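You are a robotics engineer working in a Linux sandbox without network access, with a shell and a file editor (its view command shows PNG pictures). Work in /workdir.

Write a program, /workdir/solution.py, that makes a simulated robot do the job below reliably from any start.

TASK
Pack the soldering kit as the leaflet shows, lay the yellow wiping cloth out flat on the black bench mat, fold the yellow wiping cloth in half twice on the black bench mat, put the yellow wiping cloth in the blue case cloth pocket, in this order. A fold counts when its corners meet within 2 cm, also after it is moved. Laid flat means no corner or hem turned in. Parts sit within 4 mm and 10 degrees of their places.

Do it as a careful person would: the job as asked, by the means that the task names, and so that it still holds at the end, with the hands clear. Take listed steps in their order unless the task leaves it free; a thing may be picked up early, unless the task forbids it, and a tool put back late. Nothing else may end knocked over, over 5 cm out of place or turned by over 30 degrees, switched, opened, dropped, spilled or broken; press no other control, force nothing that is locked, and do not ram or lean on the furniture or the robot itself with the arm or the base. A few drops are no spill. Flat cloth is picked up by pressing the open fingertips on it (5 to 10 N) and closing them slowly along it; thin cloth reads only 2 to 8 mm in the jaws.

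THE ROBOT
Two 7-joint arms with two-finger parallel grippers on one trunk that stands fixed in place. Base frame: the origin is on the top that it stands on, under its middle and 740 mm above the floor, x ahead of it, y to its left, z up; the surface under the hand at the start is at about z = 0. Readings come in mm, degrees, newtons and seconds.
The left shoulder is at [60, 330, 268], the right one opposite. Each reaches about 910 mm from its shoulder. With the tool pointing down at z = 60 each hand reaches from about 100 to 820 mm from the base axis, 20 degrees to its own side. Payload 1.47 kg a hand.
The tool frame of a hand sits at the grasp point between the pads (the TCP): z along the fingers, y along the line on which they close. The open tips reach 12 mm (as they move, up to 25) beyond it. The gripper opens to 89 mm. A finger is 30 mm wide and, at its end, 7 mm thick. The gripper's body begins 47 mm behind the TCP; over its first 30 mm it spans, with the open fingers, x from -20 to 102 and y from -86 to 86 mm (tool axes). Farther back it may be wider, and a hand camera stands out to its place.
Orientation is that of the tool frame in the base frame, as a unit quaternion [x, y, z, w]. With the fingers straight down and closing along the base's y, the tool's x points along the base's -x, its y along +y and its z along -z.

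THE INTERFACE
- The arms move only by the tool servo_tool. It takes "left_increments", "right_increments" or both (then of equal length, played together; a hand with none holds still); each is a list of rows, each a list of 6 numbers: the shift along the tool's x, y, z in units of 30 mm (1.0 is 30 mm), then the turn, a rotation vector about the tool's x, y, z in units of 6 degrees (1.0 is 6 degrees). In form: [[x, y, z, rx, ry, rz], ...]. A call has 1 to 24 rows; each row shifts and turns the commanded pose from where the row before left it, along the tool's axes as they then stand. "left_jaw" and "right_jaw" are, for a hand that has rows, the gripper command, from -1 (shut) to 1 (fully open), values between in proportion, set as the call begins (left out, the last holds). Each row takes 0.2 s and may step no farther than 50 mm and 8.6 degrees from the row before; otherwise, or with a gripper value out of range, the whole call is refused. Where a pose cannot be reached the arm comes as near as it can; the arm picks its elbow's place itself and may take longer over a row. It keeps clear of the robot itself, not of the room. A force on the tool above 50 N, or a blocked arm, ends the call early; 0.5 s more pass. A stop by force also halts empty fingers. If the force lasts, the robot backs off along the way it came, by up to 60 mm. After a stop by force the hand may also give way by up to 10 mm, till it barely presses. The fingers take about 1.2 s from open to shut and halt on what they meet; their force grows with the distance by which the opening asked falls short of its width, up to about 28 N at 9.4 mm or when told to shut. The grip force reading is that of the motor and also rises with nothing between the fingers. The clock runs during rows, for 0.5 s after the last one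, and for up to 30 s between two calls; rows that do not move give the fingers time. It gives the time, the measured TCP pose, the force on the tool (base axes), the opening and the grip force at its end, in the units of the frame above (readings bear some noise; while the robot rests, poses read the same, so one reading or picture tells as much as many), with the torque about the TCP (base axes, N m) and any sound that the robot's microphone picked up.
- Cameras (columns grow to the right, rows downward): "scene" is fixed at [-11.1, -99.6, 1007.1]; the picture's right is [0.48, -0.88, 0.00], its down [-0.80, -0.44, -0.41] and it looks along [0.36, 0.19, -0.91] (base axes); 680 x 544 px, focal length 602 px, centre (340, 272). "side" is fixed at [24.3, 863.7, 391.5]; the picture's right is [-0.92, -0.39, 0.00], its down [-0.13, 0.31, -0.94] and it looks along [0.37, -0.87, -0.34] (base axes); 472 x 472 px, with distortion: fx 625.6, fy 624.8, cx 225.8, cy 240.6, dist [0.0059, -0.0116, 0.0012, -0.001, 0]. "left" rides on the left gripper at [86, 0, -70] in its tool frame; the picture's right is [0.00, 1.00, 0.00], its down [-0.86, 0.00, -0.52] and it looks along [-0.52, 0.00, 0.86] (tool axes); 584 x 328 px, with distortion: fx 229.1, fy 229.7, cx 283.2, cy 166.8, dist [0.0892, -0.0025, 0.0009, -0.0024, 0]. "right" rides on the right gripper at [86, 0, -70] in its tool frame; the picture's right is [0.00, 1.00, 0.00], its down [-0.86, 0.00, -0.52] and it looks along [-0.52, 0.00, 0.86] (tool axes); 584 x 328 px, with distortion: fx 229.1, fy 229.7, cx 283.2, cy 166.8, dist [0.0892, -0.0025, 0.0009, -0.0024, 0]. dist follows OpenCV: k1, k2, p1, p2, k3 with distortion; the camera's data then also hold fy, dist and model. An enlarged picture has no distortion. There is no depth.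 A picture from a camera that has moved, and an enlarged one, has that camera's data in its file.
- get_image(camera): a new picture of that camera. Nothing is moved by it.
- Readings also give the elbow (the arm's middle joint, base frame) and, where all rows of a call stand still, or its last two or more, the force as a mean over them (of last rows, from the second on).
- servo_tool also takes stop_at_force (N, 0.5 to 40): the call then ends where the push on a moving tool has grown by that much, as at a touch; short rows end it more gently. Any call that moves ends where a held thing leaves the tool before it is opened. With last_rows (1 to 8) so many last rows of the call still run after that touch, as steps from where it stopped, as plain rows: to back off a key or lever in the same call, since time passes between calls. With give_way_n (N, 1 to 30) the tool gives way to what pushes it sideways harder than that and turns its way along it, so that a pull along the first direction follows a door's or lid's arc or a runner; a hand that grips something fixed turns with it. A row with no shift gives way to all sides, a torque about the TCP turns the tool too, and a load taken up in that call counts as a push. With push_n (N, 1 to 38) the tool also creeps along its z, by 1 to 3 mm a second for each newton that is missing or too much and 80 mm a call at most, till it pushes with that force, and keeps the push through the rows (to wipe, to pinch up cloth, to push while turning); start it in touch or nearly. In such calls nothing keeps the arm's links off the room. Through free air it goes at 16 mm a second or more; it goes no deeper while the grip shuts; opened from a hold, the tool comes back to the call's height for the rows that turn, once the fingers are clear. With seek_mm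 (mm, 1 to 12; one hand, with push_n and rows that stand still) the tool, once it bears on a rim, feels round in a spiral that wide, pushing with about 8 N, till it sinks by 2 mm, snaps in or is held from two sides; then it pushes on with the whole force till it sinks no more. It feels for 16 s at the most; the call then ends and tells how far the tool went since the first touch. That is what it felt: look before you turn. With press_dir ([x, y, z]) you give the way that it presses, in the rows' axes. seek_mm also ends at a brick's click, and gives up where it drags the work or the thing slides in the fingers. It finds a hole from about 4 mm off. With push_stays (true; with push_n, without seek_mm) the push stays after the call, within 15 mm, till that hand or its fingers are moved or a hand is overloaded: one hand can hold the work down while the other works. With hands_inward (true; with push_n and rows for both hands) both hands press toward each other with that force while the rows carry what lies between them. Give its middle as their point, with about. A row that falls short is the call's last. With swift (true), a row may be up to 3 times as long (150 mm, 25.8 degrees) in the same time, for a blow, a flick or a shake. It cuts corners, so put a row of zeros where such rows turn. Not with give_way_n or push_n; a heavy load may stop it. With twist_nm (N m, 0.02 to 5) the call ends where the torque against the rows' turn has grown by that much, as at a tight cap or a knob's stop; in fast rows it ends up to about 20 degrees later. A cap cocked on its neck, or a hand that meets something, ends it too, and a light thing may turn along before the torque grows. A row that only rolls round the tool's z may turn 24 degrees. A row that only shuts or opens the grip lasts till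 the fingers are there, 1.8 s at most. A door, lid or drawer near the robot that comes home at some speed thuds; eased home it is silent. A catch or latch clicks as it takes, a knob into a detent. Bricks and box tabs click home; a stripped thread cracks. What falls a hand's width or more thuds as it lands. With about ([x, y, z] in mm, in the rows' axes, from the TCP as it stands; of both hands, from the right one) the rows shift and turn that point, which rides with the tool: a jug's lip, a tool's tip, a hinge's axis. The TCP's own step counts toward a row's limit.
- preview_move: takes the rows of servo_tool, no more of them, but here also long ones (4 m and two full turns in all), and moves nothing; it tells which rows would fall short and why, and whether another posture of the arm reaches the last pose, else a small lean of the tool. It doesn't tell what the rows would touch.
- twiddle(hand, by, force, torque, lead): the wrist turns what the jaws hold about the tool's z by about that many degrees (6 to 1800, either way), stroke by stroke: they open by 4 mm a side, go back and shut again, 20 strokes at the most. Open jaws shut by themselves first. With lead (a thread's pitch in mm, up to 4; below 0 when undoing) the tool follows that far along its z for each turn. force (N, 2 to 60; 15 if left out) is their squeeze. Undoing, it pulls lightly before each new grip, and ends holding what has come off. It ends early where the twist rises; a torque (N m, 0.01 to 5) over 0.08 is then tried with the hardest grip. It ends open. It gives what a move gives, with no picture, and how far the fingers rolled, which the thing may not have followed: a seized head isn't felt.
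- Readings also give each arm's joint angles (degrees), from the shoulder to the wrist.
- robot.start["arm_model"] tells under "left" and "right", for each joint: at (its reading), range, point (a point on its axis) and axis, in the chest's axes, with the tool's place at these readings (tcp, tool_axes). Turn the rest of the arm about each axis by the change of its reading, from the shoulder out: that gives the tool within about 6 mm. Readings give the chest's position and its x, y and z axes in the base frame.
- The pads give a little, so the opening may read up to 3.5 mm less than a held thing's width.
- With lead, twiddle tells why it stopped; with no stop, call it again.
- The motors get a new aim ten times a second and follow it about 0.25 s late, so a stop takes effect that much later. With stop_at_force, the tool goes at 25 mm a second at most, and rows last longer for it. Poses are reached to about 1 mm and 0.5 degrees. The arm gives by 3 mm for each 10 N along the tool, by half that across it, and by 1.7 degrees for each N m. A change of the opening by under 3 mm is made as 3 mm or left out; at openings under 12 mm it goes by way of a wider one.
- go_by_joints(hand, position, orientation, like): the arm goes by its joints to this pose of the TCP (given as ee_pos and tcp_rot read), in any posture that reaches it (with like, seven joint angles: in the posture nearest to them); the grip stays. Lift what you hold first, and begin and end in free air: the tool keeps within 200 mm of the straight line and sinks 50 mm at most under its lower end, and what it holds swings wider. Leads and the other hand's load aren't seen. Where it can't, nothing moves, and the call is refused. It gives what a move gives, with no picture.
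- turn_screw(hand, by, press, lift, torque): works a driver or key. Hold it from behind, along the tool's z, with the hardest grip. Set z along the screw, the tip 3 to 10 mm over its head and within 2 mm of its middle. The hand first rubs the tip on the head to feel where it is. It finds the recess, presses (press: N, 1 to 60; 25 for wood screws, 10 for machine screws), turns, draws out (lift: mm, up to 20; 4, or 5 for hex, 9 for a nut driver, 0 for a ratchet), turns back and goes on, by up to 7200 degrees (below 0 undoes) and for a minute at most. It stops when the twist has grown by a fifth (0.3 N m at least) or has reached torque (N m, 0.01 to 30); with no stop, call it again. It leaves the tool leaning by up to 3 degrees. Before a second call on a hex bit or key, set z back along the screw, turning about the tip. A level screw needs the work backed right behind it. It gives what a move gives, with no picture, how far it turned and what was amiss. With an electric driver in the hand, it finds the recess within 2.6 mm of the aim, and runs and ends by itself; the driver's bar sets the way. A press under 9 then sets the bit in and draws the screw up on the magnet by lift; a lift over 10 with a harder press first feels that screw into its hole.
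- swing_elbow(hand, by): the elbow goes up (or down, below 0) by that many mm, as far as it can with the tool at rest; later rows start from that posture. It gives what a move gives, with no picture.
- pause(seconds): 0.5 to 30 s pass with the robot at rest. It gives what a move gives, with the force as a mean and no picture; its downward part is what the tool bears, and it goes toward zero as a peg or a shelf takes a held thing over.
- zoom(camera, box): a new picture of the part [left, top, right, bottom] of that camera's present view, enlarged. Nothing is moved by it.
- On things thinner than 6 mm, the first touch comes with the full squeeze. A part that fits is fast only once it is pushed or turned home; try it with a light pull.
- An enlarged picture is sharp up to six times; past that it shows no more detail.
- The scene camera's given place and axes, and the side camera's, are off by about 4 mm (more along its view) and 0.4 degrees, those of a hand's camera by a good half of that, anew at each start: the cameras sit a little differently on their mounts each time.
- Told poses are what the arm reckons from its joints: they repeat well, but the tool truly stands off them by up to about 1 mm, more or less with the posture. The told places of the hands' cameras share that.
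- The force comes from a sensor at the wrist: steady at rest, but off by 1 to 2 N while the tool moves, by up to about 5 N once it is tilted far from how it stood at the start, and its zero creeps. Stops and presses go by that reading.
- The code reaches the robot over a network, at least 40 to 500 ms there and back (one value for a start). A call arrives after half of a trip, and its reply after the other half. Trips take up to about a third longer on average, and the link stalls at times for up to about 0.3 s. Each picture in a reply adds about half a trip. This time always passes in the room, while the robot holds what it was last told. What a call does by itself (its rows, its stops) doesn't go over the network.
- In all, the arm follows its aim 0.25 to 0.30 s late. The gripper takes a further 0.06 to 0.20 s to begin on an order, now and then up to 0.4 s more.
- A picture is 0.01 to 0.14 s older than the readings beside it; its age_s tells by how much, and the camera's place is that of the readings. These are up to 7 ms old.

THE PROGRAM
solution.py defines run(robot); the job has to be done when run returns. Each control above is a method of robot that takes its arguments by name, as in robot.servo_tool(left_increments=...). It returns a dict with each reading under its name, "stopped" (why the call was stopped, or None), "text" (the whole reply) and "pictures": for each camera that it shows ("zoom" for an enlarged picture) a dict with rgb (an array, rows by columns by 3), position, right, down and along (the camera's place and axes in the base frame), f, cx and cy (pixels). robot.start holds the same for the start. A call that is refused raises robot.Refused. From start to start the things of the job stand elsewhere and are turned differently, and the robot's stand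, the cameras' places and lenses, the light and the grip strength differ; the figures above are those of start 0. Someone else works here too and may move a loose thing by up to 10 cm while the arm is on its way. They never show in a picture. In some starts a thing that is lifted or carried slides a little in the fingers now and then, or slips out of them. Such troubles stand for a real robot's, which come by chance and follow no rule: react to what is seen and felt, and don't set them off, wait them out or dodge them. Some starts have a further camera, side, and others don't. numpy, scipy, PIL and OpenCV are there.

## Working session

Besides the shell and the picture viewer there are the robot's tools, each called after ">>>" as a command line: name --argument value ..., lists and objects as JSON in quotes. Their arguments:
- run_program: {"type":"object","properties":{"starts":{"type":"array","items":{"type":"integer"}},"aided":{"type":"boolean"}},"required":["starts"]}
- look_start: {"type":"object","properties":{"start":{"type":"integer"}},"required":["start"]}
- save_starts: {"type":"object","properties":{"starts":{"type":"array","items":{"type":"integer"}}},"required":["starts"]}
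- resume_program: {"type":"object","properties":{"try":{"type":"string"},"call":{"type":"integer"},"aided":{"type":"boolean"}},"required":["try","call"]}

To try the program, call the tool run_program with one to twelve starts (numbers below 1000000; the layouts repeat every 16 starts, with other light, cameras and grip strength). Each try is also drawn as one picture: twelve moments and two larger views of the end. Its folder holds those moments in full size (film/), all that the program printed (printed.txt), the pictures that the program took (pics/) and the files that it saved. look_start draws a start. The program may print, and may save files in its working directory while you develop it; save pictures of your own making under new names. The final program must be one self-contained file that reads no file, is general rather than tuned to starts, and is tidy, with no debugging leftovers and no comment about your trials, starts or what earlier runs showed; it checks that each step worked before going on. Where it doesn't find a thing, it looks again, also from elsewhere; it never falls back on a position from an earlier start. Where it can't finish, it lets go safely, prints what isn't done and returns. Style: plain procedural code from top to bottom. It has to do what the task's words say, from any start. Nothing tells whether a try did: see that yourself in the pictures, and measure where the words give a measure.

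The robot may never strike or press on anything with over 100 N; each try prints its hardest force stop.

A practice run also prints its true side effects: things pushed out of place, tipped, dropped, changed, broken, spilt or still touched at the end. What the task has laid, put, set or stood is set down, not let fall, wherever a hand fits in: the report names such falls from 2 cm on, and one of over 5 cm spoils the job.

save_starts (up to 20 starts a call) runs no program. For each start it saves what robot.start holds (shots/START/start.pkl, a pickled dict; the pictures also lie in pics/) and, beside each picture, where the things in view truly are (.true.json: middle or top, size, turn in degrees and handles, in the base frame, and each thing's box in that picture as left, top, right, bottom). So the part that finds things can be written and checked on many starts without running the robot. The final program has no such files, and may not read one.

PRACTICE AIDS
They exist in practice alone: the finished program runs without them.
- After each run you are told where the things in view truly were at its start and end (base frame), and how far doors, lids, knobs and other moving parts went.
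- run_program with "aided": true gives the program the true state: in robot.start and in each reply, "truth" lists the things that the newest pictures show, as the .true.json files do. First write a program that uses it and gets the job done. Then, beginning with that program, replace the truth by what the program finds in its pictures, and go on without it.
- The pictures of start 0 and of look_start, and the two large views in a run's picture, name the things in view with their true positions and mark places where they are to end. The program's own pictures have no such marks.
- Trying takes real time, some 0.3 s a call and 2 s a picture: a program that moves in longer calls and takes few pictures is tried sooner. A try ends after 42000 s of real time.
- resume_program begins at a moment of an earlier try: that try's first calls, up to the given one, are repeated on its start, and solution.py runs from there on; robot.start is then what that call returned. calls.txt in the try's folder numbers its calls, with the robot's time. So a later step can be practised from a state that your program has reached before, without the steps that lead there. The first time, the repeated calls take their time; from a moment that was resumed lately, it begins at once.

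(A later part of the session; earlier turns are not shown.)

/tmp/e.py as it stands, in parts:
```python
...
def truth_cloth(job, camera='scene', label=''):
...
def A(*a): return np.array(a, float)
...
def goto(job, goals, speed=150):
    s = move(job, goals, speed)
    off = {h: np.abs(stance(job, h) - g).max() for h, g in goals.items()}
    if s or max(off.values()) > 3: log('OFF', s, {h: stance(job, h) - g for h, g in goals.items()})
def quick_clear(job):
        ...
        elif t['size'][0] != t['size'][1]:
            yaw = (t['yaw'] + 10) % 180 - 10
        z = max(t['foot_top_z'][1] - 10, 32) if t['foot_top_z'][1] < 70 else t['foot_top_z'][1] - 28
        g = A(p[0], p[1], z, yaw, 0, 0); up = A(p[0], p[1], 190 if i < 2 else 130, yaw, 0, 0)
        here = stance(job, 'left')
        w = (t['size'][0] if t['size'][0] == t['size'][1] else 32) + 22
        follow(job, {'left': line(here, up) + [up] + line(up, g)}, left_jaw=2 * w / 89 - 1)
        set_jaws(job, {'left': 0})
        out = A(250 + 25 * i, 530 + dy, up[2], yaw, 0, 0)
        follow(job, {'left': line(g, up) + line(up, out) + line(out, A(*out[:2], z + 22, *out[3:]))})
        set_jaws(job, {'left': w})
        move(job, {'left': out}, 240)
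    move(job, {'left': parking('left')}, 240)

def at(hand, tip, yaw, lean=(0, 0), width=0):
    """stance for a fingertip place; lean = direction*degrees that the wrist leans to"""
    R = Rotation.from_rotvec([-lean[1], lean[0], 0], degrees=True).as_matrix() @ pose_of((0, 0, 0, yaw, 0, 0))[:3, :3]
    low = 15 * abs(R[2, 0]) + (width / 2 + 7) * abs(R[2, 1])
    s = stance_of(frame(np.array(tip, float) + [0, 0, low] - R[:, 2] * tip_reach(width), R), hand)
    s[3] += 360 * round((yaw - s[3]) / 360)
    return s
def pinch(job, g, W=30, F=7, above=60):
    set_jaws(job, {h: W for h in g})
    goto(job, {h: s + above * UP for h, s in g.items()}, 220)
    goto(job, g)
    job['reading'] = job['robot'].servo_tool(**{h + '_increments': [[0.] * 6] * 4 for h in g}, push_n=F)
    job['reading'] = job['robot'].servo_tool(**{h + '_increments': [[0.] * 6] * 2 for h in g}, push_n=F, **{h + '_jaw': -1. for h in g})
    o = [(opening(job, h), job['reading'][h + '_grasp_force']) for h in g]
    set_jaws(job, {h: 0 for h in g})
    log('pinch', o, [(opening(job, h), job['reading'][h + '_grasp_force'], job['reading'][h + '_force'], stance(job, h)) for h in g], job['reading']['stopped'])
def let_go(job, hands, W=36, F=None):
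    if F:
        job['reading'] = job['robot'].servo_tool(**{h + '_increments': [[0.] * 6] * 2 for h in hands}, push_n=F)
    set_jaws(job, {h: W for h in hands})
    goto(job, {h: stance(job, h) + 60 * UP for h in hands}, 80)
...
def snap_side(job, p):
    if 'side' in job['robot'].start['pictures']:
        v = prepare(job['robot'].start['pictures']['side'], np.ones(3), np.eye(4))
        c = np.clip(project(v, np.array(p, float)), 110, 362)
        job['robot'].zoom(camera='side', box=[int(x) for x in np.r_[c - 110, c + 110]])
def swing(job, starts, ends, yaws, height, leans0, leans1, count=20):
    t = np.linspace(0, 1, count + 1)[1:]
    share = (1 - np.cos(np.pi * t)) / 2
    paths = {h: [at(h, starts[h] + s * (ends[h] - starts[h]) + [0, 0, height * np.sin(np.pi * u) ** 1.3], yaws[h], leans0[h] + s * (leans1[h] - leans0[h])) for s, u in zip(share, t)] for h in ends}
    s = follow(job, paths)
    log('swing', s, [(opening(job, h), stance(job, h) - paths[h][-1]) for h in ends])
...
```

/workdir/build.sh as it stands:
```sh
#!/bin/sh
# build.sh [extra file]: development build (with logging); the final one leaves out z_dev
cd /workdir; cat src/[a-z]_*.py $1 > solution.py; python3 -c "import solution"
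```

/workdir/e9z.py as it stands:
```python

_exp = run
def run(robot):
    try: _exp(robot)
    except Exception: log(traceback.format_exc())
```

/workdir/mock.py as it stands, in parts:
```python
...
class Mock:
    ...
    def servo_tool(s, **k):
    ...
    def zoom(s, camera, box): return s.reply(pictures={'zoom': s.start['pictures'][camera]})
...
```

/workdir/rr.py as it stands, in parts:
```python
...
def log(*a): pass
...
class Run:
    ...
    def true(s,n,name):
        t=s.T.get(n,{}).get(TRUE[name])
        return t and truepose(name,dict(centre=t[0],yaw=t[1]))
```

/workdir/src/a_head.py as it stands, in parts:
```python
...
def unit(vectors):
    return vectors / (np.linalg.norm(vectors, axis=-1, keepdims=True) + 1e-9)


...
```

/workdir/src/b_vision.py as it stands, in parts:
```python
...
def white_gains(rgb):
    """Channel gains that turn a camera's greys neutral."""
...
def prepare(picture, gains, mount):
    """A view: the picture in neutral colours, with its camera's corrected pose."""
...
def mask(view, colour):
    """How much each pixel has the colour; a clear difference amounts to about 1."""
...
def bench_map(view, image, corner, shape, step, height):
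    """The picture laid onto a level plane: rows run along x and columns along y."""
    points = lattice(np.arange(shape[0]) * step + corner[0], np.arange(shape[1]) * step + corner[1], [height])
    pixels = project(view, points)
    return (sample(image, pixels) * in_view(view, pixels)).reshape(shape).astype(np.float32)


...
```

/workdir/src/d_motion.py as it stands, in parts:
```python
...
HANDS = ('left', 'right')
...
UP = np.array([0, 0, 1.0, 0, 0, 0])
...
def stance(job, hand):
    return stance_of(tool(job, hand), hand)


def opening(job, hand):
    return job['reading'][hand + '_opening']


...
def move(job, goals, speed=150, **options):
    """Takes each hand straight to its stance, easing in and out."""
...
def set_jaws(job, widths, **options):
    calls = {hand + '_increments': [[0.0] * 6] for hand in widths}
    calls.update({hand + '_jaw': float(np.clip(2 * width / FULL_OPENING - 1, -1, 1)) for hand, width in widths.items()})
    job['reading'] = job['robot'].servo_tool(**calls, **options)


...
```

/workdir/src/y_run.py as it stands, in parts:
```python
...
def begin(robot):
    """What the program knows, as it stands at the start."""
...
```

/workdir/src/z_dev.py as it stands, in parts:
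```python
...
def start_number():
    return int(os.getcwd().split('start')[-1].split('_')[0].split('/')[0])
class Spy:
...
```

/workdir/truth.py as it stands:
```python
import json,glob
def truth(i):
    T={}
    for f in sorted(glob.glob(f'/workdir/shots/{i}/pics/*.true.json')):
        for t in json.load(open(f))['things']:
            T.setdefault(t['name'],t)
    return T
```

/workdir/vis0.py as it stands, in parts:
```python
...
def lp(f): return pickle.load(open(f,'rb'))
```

View /workdir/v/m1.png

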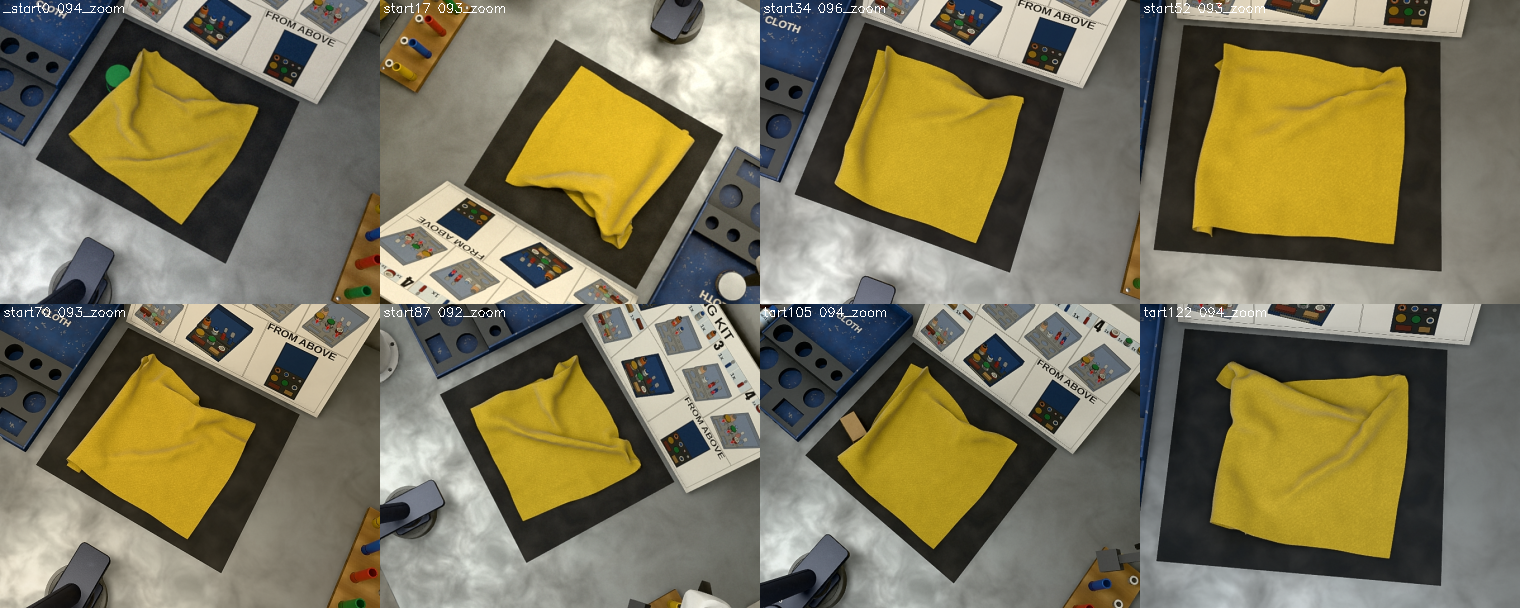

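```bash
cd /workdir && cat rr.py dev.py | head -60; cat > t20.py <<'E'
import sys,glob,json,re
from dev import *
from PIL import Image
def load(f):
    j=json.load(open(f[:-4]+'.json')); j['rgb']=np.array(Image.open(f).convert('RGB'))
    return prepare(j, white_gains(j['rgb']), np.eye(4))
if __name__=='__main__':
  for s in (0,17,34,52,70,87,105,122):
    fs=sorted(glob.glob('runs/016_start%d/pics/*zoom.png'%s))
    L=[l for l in open('runs/016_start%d/log.txt'%s) if ' flat ' in l][0]
    v=load(fs[3]); m=bench_map(v,mask(v,'yellow'),(130,-200),(360,400),1,6)>.5
    lo=float(re.search(r"lies_open': ([\d.]+)",L).group(1))
    print(s,m.sum(),lo,m.sum()/lo,m.sum()/lo/275)
E
python3 t20.py
```

```text
# replay helpers: the pictures, truths and calibrations of a run
from dev import *
import re,ast,os
def log(*a): pass
import dev; dev.log=log
class Run:
    def __init__(s,d):
        s.d=d=d if '/' in d else 'runs/'+d
        s.T={int(l.split(' ',1)[0]):{t[0]:t[1:] for t in ast.literal_eval(l.split(' ',1)[1])} for l in open(d+'/truth.txt')} if os.path.exists(d+'/truth.txt') else {}
        calls=[(int(l.split()[0][1:]),re.search(r"'camera': '(\w+)'",l).group(1)) for l in open(d+'/spy.txt') if l.split()[1] in('get_image','zoom')]
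        fs=[f[:-4] for f in sorted(glob.glob(d+'/pics/*.png'),key=lambda f:int(os.path.basename(f).split('_')[0])) if '/000_' not in f]
        s.pics={n:(c,f) for (n,c),f in zip(calls,fs)}
        s.g={c:white_gains(loadpic(d+'/pics/000_'+c)['rgb']) for c in('scene','left','right')}
        s.m={c:np.eye(4) for c in s.g}
        s.log=[(int(re.search(r'#(\d+)',l).group(1)),l.split('] ',1)[1].rstrip()) for l in open(d+'/log.txt') if l.startswith('[')]
        if os.path.exists(d+'/mounts.pkl'): s.m,s.case=lp(d+'/mounts.pkl')
    def view(s,n):
        c,f=s.pics[n]; return prepare(loadpic(f),s.g[c],s.m[c])
    def calibrate(s):
        ns=[n for n,(c,f) in s.pics.items() if 'zoom' in f][:5]
        vs=[s.view(n) for n in ns[:3]]
        s.case,s.m['left'],_=snap(vs,case_edges(),find_case(vs[-1])[0],(20,20,0,0,0,5),10,(2,2,2,.2,.2,.2))
        _,s.m['scene'],_=snap([s.view(ns[3])],case_edges(),s.case,(0,)*6,15,(4,4,6,.4,.4,.4))
        _,s.m['right'],_=snap([s.view(ns[4])],case_edges(),s.case,(0,)*6,15,(2,2,2,.2,.2,.2))
        pickle.dump((s.m,s.case),open(s.d+'/mounts.pkl','wb'))
    def true(s,n,name):
        t=s.T.get(n,{}).get(TRUE[name])
        return t and truepose(name,dict(centre=t[0],yaw=t[1]))
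# offline helpers on top of the program's own sources
import glob, pickle, json
for _f in sorted(glob.glob('/workdir/src/[a-y]_*.py')): exec(compile(open(_f).read(),_f,'exec'))
from truth import truth
from vis0 import tile, save, lp, loadpic
np.set_printoptions(precision=2,suppress=True,linewidth=160)
TRUE={'gel bottle':'heat gel bottle','gas can':'orange gas can','red brush':'red fitting brush','blue brush':'blue fitting brush','tape spool':'red tape spool','solder reel':'green solder reel','flux tin':'small flux tin','olive box':'small olive box','abrasive block':'brown abrasive block'}
def truepose(n,t):
    h=PARTS[n]['size'][2]
    if 'brush' in n: R=turn('z',t['yaw']+90)@turn('y',-90)
    else: R=turn('z',t['yaw']-90)
    return frame(t['centre'],R)@frame((0,0,-h/2))
def overlay(view,edges,pose,im=None,col=(0,255,255)):
    im=np.clip(view['rgb'],0,255).astype(np.uint8) if im is None else im
    for c,P,N in edges(view,pose):
        for u,v in project(view,apply(pose,P)): cv2.circle(im,(int((u-.5)*8),int((v-.5)*8)),6,col,-1,cv2.LINE_AA,3)
    return im
0 63388 0.67 94608.95522388059 344.03256445047487
17 65705 0.69 95224.63768115942 346.2714097496706
34 71493 0.76 94069.73684210527 342.07177033492826
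52 72865 0.79 92234.17721518986 335.39700805523586
70 67095 0.71 94500.0 343.6363636363636
87 66666 0.72 92591.66666666667 336.6969696969697
105 70650 0.75 94200.0 342.54545454545456
122 60956 0.67 90979.10447761194 330.8331071913161
```

```bash
cd /workdir && grep -E '^#(54|55|56|57|58|64|65) ' runs/016_start0/spy.txt | sed -E 's/(left|right)_(tcp_rot|ft_torque|joint angles|elbow): \[[^]]*\] \| //g; s/chest.*//' | cut -c1-620; cat > t21.py <<'E'
from dev import *
ims=[]
for s in range(16):
    st=lp('shots/%d/start.pkl'%s); T=json.load(open(glob.glob('shots/%d/pics/*scene*.true.json'%s)[0]))
    T=T if isinstance(T,list) else T['things']
    t=[t for t in T if 'wiping' in t['name']]
    dy=[t for t in T if 'bench mat' in t['name']][0]['top'][1]
    if t: print(s,dy,(np.array(t[0]['own_corners'])-[0,dy,0]).astype(int).tolist(),t[0]['top_z'],t[0]['lies_open'], st['pictures']['scene']['position'])
E
python3 t21.py
```

```text
#54 servo_tool real 12.9 sim 151.0 {'right_increments': 5, 'left_increments': 5} time: 151.0 | left_ee_pos: [428.2, -137.8, 33.9] | left_force: [-0.3, 0.0, 0.1] | left_opening: 29.6 | left_grasp_force: 0.1 | right_ee_pos: [422.0, -334.8, 29.7] | right_force: [0.0, 0.4, 0.1] | right_opening: 29.6 | right_grasp_force: 0.1 | left joints allow a turn about the tool's z of: [80.0, -340.0] | right joints allow a turn about the tool's z of: [310.0, -80.0] | 
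#55 servo_tool real 20.6 sim 152.7 {'right_increments': 4, 'left_increments': 4, 'push_n': 7} time: 152.7 | left_ee_pos: [428.7, -138.5, 27.9] | left_force: [-3.5, 3.4, 9.2] | left_mean force: [-1.84, 1.67, 4.78] | left_opening: 30.4 | left_grasp_force: 1.7 | right_ee_pos: [423.6, -334.7, 26.6] | right_force: [-0.6, 1.5, 7.8] | right_mean force: [-0.74, 0.78, 6.15] | right_opening: 29.6 | right_grasp_force: 0.4 | left joints allow a turn about the tool's z of: [80.0, -340.0] | right joints allow a turn about the tool's z of: [310.0, -80.0] | 
#56 servo_tool real 113.9 sim 159.0 {'right_increments': 2, 'left_increments': 2, 'push_n': 7, 'right_jaw': -1.0, 'left_jaw': -1.0} time: 159.0 | left_ee_pos: [429.7, -140.4, 29.4] | left_force: [-0.6, -0.8, 6.8] | left_mean force: [-0.71, -0.62, 7.15] | left_opening: 1.9 | left_grasp_force: 9.2 | right_ee_pos: [423.7, -334.6, 26.4] | right_force: [0.0, 0.1, 6.8] | right_mean force: [0.01, 0.1, 6.83] | right_opening: 2.4 | right_grasp_force: 3.4 | left joints allow a turn about the tool's z of: [80.0, -340.0] | right joints allow a turn about the tool's z of: [310.0, -80.0] | 
#57 servo_tool real 21.8 sim 160.1 {'right_increments': 1, 'left_increments': 1, 'right_jaw': -1.0, 'left_jaw': -1.0} time: 160.1 | left_ee_pos: [429.7, -140.4, 29.5] | left_force: [-0.6, -0.8, 6.6] | left_mean force: [-0.52, -0.78, 6.6] | left_opening: 1.9 | left_grasp_force: 8.8 | right_ee_pos: [423.7, -334.6, 26.4] | right_force: [0.1, 0.0, 6.8] | right_mean force: [0.02, 0.11, 6.86] | right_opening: 2.4 | right_grasp_force: 3.9 | left joints allow a turn about the tool's z of: [80.0, -340.0] | right joints allow a turn about the tool's z of: [310.0, -80.0] | 
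#58 servo_tool real 33.8 sim 162.3 {'left_increments': 6, 'right_increments': 6} time: 162.3 | left_ee_pos: [398.9, -118.0, 114.8] | left_force: [-0.5, -0.4, 0.0] | left_opening: 1.9 | left_grasp_force: 8.4 | right_ee_pos: [399.4, -331.0, 117.4] | right_force: [0.3, 0.4, 0.0] | right_opening: 1.9 | right_grasp_force: 2.8 | left joints allow a turn about the tool's z of: [50.0, -340.0] | right joints allow a turn about the tool's z of: [270.0, -130.0] | 
#64 servo_tool real 59.6 sim 175.9 {'left_increments': 19, 'right_increments': 19} time: 175.9 | left_ee_pos: [410.4, 117.2, 55.4] | left_force: [-0.2, -0.3, 0.2] | left_opening: 1.9 | left_grasp_force: 8.8 | right_ee_pos: [410.1, -116.1, 54.3] | right_force: [0.0, 0.3, 0.2] | right_opening: 1.9 | right_grasp_force: 3.1 | left joints allow a turn about the tool's z of: [20.0, -360.0] | right joints allow a turn about the tool's z of: [240.0, -120.0] | 
#65 servo_tool real 39.2 sim 178.2 {'left_increments': 6, 'right_increments': 6} time: 178.2 | left_ee_pos: [439.3, 115.5, 31.2] | left_force: [-0.9, -0.4, 1.1] | left_opening: 1.9 | left_grasp_force: 8.3 | right_ee_pos: [440.0, -116.5, 31.4] | right_force: [-0.1, 0.5, 0.5] | right_opening: 0.0 | right_grasp_force: 12.3 | left joints allow a turn about the tool's z of: [20.0, -360.0] | right joints allow a turn about the tool's z of: [280.0, -160.0] | 
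0 0.0 [[175, -148, 3], [168, -327, 1], [441, -354, 1], [446, -119, 4]] 31.0 0.64 [ -11.1  -99.6 1007.1]
1 0.0 [[169, -156, 3], [162, -336, 1], [435, -362, 1], [440, -127, 3]] 35.0 0.64 [  36.4  -50.8 1029.7]
2 0.0 [[175, -148, 3], [168, -327, 1], [441, -354, 1], [446, -119, 4]] 31.0 0.64 [  73.1 -180.8 1016. ]
3 100.0 [[124, -145, 1], [117, -327, 1], [390, -350, 1], [392, -116, 3]] 37.0 0.64 [ 152.3  184.5 1060.3]
4 0.0 [[175, -148, 3], [168, -327, 1], [441, -354, 1], [446, -119, 4]] 31.0 0.64 [  66.2  -39.6 1039.4]
5 -150.0 [[164, -155, 3], [154, -336, 1], [426, -366, 1], [434, -132, 3]] 37.0 0.64 [  11.7   52.6 1072.4]
6 0.0 [[175, -148, 3], [167, -327, 1], [441, -354, 1], [446, -120, 4]] 31.0 0.64 [ -66.6  153.  1363.9]
7 0.0 [[188, -158, 3], [180, -338, 1], [453, -365, 1], [459, -132, 3]] 37.0 0.64 [ 149.   -22.7 1058.5]
8 100.0 [[128, -157, 1], [123, -339, 1], [396, -359, 1], [395, -124, 3]] 36.0 0.63 [ -56.4  238.2 1368.3]
9 0.0 [[175, -148, 3], [168, -327, 1], [441, -354, 1], [446, -119, 4]] 31.0 0.64 [  17.1   -8.3 1027.3]
10 0.0 [[175, -148, 3], [168, -327, 1], [441, -354, 1], [446, -119, 4]] 31.0 0.64 [ -29.7  119.4 1008.2]
11 -200.0 [[175, -148, 3], [167, -327, 1], [441, -354, 1], [446, -120, 4]] 31.0 0.64 [  62.4  -21.  1030.9]
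12 0.0 [[175, -148, 3], [168, -327, 1], [441, -354, 1], [446, -119, 4]] 31.0 0.64 [  53.5    4.7 1038.9]
13 0.0 [[207, -139, 3], [196, -319, 1], [468, -352, 1], [479, -119, 3]] 38.0 0.64 [ -85.3  142.9 1010.2]
14 0.0 [[215, -136, 16], [192, -320, 1], [464, -350, 1], [475, -121, 3]] 38.0 0.64 [ 142.5  -84.8 1094. ]
15 -100.0 [[175, -148, 3], [168, -327, 1], [441, -354, 1], [446, -119, 4]] 31.0 0.64 [-40.8  54.5 999.6]
```

```bash
cd /workdir
for s in 70 87 105 122; do echo == $s; grep -h OFF runs/016_start$s/log.txt | sed -e 's/array//g; s/  */ /g; s/(the readings.*measured one//' | cut -c1-230; done
```

```text
== 70
[ 511 124.7 #51] OFF None {'right': ([-0.4, 0.6, 0.6, 0.2, -0.2, -0.1]), 'left': ([ 4.1, -0.3, 2.3, 0.1, 0.2, -0.1])}
[ 690 139.3 #58] OFF None {'left': ([-2.1, 3.4, -5.6, -0. , 0.2, 0.3]), 'right': ([-1.6, -0.5, -3.3, -0.2, 0.1, -0.1])}
[ 897 152.8 #65] OFF stopped in row 6 (right hand): the held thing left the tool; the commanded pose is now the measured one {'left': ([-0.6, 0.7, -0.3, -0.1, 0.1, -0.1]), 'right': ([-0.5, -0.2, -0.3, 0. , 0.2, 0. ])}
== 87
[ 457 122.9 #51] OFF None {'right': ([ 1.5, -0.2, -0.6, -0.2, -0. , -0.2]), 'left': ([ 2.3, -0.8, 3.4, 0. , 0.3, -0. ])}
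[ 637 137.7 #58] OFF None {'left': ([-3.7, 2.5, -6.7, 0.3, -0. , 1. ]), 'right': ([-1.8, 0.7, -2.5, -0. , -0.3, -0.2])}
== 105
[ 501 134.1 #52] OFF None {'right': ([-0.6, 0.6, 0.6, 0. , 0. , 0.2]), 'left': ([ 1.4, 0.2, -4.5, 0.2, 0.2, 0.3])}
[ 699 149.2 #59] OFF None {'left': ([-1. , 1.1, -4.6, 0.1, 0.2, 0.1]), 'right': ([-0.9, -0.2, -2.4, 0.1, 0.1, -0.2])}
[1390 226.1 #100] OFF None {'left': ([-2.8, 2.8, -2.4, -0.4, 0. , 0.2]), 'right': ([-1.3, -2.1, -3.9, -0. , 0.7, -0.1])}
== 122
[ 756 147.9 #58] OFF None {'left': ([-2. , 2.4, -4.8, 0. , -0.2, 0.5]), 'right': ([-1.8, -0.2, -2. , 0.1, -0.1, -0.2])}
```

```bash
cd /workdir && python3 - <<'E'
s=open('e1c.py').read()
s=s.replace("z + 22, *out[3:]","z + 50, *out[3:]").replace("out = A(250 + 25 * i, 530 + dy, up[2], yaw, 0, 0)","out = A(250 + 25 * i, 520 + dy + 45 * (i % 2), up[2], yaw, 0, 0)")
a=s.index('def pinch('); b=s.index('def let_go(')
s=s[:a]+'''def pinch(job, g, W=30, F=7, above=60, mode=0):
    set_jaws(job, {h: W for h in g})
    goto(job, {h: s + above * UP for h, s in g.items()}, 220)
    goto(job, g)
    job['reading'] = job['robot'].servo_tool(**{h + '_increments': [[0.] * 6] * 4 for h in g}, push_n=F)
    t0 = job['reading']['time']
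    if mode:
        job['reading'] = job['robot'].servo_tool(**{h + '_increments': [[0.] * 6] * 2 for h in g}, push_n=F, **{h + '_jaw': 2 * 13 / 89 - 1 for h in g})
    o = [(opening(job, h), job['reading'][h + '_force'][2]) for h in g]
    set_jaws(job, {h: 0 for h in g})
    t1 = job['reading']['time']
    s = move(job, {h: stance(job, h) + 14 * UP for h in g}, 60)
    log('pinch', mode, t1 - t0, o, [(opening(job, h), job['reading'][h + '_grasp_force']) for h in g], s)
    return [h for h in g if opening(job, h) < 1.2]
def corner_spot(c, i, j, k, along, inward, z):
    """near corner i: along the edge toward j, inward toward k"""
    p = c[i] + along * unit((c[j] - c[i]) * [1, 1, 0]) + inward * unit((c[k] - c[i]) * [1, 1, 0])
    return A(p[0], p[1], z)
'''+s[b:]
open('e1c.py','w').write(s)
E
cat > e7.py <<'E'
def release(job, ends, yaws, leans, d, style, W):
    hands = list(ends)
    set_jaws(job, {h: W + 2 for h in hands})
    here = {h: stance(job, h) for h in hands}
    D = np.r_[d, 0, 0, 0]
    if style == 'wipe':
        goto(job, {h: here[h] + 55 * D for h in hands}, 60)
    if style == 'rise':
        goto(job, {h: here[h] + 45 * D + 18 * UP for h in hands}, 60)
    goto(job, {h: stance(job, h) + 60 * UP for h in hands}, 100)

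def run(robot):
    job = begin(Spy(robot)); robot = job['robot']
    v = (start_number() // 16) % 8
    off, mode, press, axis, style, hz, short, W1, W2, F2 = [
        (0, 0, 3, 'x', 'wipe', 4, 42, 28, 30, 7), (3, 1, 3, 'x', 'lift', 4, 25, 26, 36, 10),
        (-3, 0, None, 'x', 'lift', 25, 25, 28, 30, 12), (0, 1, None, 'x', 'rise', 6, 42, 28, 44, 7),
        (-2, 0, 5, 'y', 'wipe', 7, 35, 28, 30, 7), (2, 1, 2, 'y', 'wipe', 3, 45, 30, 36, 10),
        (-5, 0, 3, 'y', 'lift', 40, 15, 26, 30, 12), (0, 1, 3, 'y', 'rise', 10, 35, 28, 44, 7)][v]
    quick_clear(job)
    c = truth_cloth(job, label='start')
    W = 28
    m = job['mat'][:3, 3]
    g = {'right': at('right', corner_spot(c, 2, 3, 1, 12, 19, 5), -90, width=W), 'left': at('left', corner_spot(c, 3, 2, 0, -off, 19, 7), 270, width=W)}
    goto(job, {'left': A(330, 200, 300, 270, 0, 0), 'right': A(400, -380, 300, -90, 0, 0)}, 240)
    truth_cloth(job, 'left', 'before')
    pinch(job, g, W, 7, 150, mode)
    truth_cloth(job, 'left', 'pinched')
    def both(x, z, y=m[1], half=150): return {'left': A(x, y + half, z, 270, 0, 0), 'right': A(x, y - half, z, -90, 0, 0)}
    goto(job, both(400, 110, m[1] - 180, 140))
    goto(job, both(300, 320, m[1] - 130))
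    goto(job, both(185, 320))
    snap_side(job, (215, m[1], 150))
    truth_cloth(job, 'scene', 'hanging')
    goto(job, both(185, 262), 100)
    goto(job, both(390, 70), 100)
    goto(job, both(430, 33), 60)
    truth_cloth(job, 'left', 'laid')
    let_go(job, HANDS, W + 4, press)
    goto(job, {'left': A(400, 330, 280, 270, 0, 0), 'right': A(400, -380, 280, -90, 0, 0)}, 240)
    c = truth_cloth(job, label='flat')
    b = W1 / 2 + 5
    if axis == 'x':
        d = A(-1, 0, 0)
        starts = {'left': corner_spot(c, 3, 2, 0, 13, b, 7), 'right': corner_spot(c, 2, 3, 1, 13, b, 7)}
        ends = {'left': corner_spot(c, 0, 1, 3, 13, short, 3 + hz), 'right': corner_spot(c, 1, 0, 2, 13, short, 3 + hz)}
        yaws = {'left': 270, 'right': -90}
    else:
        d = A(0, 1, 0)
        starts = {'left': corner_spot(c, 2, 1, 3, 13, b, 7), 'right': corner_spot(c, 1, 2, 0, 13, b, 7)}
        ends = {'left': corner_spot(c, 3, 0, 2, 13, short, 3 + hz), 'right': corner_spot(c, 0, 3, 1, 13, short, 3 + hz)}
        yaws = {'left': 0, 'right': 0}
    g = {h: at(h, starts[h], yaws[h], width=W1) for h in HANDS}
    if axis == 'y':
        goto(job, {'left': A(starts['left'][0], m[1] + 200, 200, yaws['left'], 0, 0), 'right': g['right'] + 150 * UP}, 240)
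    if pinch(job, g, W1, 7, 130, mode): return
    zero = {h: A(0, 0) for h in HANDS}
    swing(job, {h: starts[h] + [0, 0, 8] for h in starts}, ends, yaws, 95 if axis == 'x' else 115, zero, zero)
    snap_side(job, ends['left'])
    truth_cloth(job, 'left', 'over')
    release(job, ends, yaws, zero, d, style, W1)
    truth_cloth(job, 'right', 'released')
    goto(job, {'left': A(400, 330, 280, yaws['left'], 0, 0), 'right': A(260, -380, 280, yaws['right'], 0, 0)}, 240)
    c = truth_cloth(job, label='fold 1')
    b = W2 / 2 + 7
    if axis == 'x':
        x0, yr, yl = max(c[1][0], c[2][0]), max(c[1][1], c[2][1]), (c[0][1] + c[3][1]) / 2
        d = A(0, 1, 0)
        starts = {'right': A(x0 + 15, yr + b, 9), 'left': A(x0 + 118, yr + b, 9)}
        ends = {h: A(p[0], yl - short - (W2 - W1), 5 + hz) for h, p in starts.items()}
        yaws = {'left': 180, 'right': 0}
        leans = {'left': A(10, 0), 'right': A(-10, 0)}
        goto(job, {'left': A(360, 200, 250, 180, 0, 0), 'right': A(220, -140, 250, 0, 0, 0)}, 240)
    else:
        y0, xf, xn = min(c[2][1], c[3][1]), min(c[2][0], c[3][0]), (c[0][0] + c[1][0]) / 2
        d = A(-1, 0, 0)
        starts = {'left': A(xf - b, y0 - 15, 9), 'right': A(xf - b, y0 - 145, 9)}
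        ends = {h: A(xn + short + W2 - W1, p[1], 5 + hz) for h, p in starts.items()}
        yaws = {'left': 270, 'right': -270}
        leans = {'left': A(0, 3), 'right': A(0, -3)}
        goto(job, {'left': A(330, 330, 280, 270, 0, 0), 'right': A(330, -330, 280, -270, 0, 0)}, 240)
    g = {h: at(h, starts[h], yaws[h], leans[h], W2) for h in starts}
    pinch(job, g, W2, F2, 130, mode)
    truth_cloth(job, 'left', 'pinched 2')
    swing(job, {h: starts[h] + [0, 0, 8] for h in starts}, ends, yaws, 115 if axis == 'x' else 95, leans, leans)
    snap_side(job, ends['left'])
    truth_cloth(job, 'left', 'over 2')
    release(job, ends, yaws, leans, d, style, W2)
    goto(job, {h: stance(job, h) + 100 * UP for h in HANDS}, 240)
    goto(job, {'left': A(400, 380, 280, yaws['left'], 0, 0), 'right': A(260, -380, 280, yaws['right'], 0, 0)}, 240)
    c = truth_cloth(job, label='fold 2')
E
cat e0.py e1c.py e7.py e9z.py > /tmp/e.py; ./build.sh /tmp/e.py; python3 mock.py 0 17 70; grep -A12 Traceback /tmp/mock/*/log.txt | head -40
```

```text
0 ok, sim 175
17 ok, sim 172
70 ok, sim 194
```

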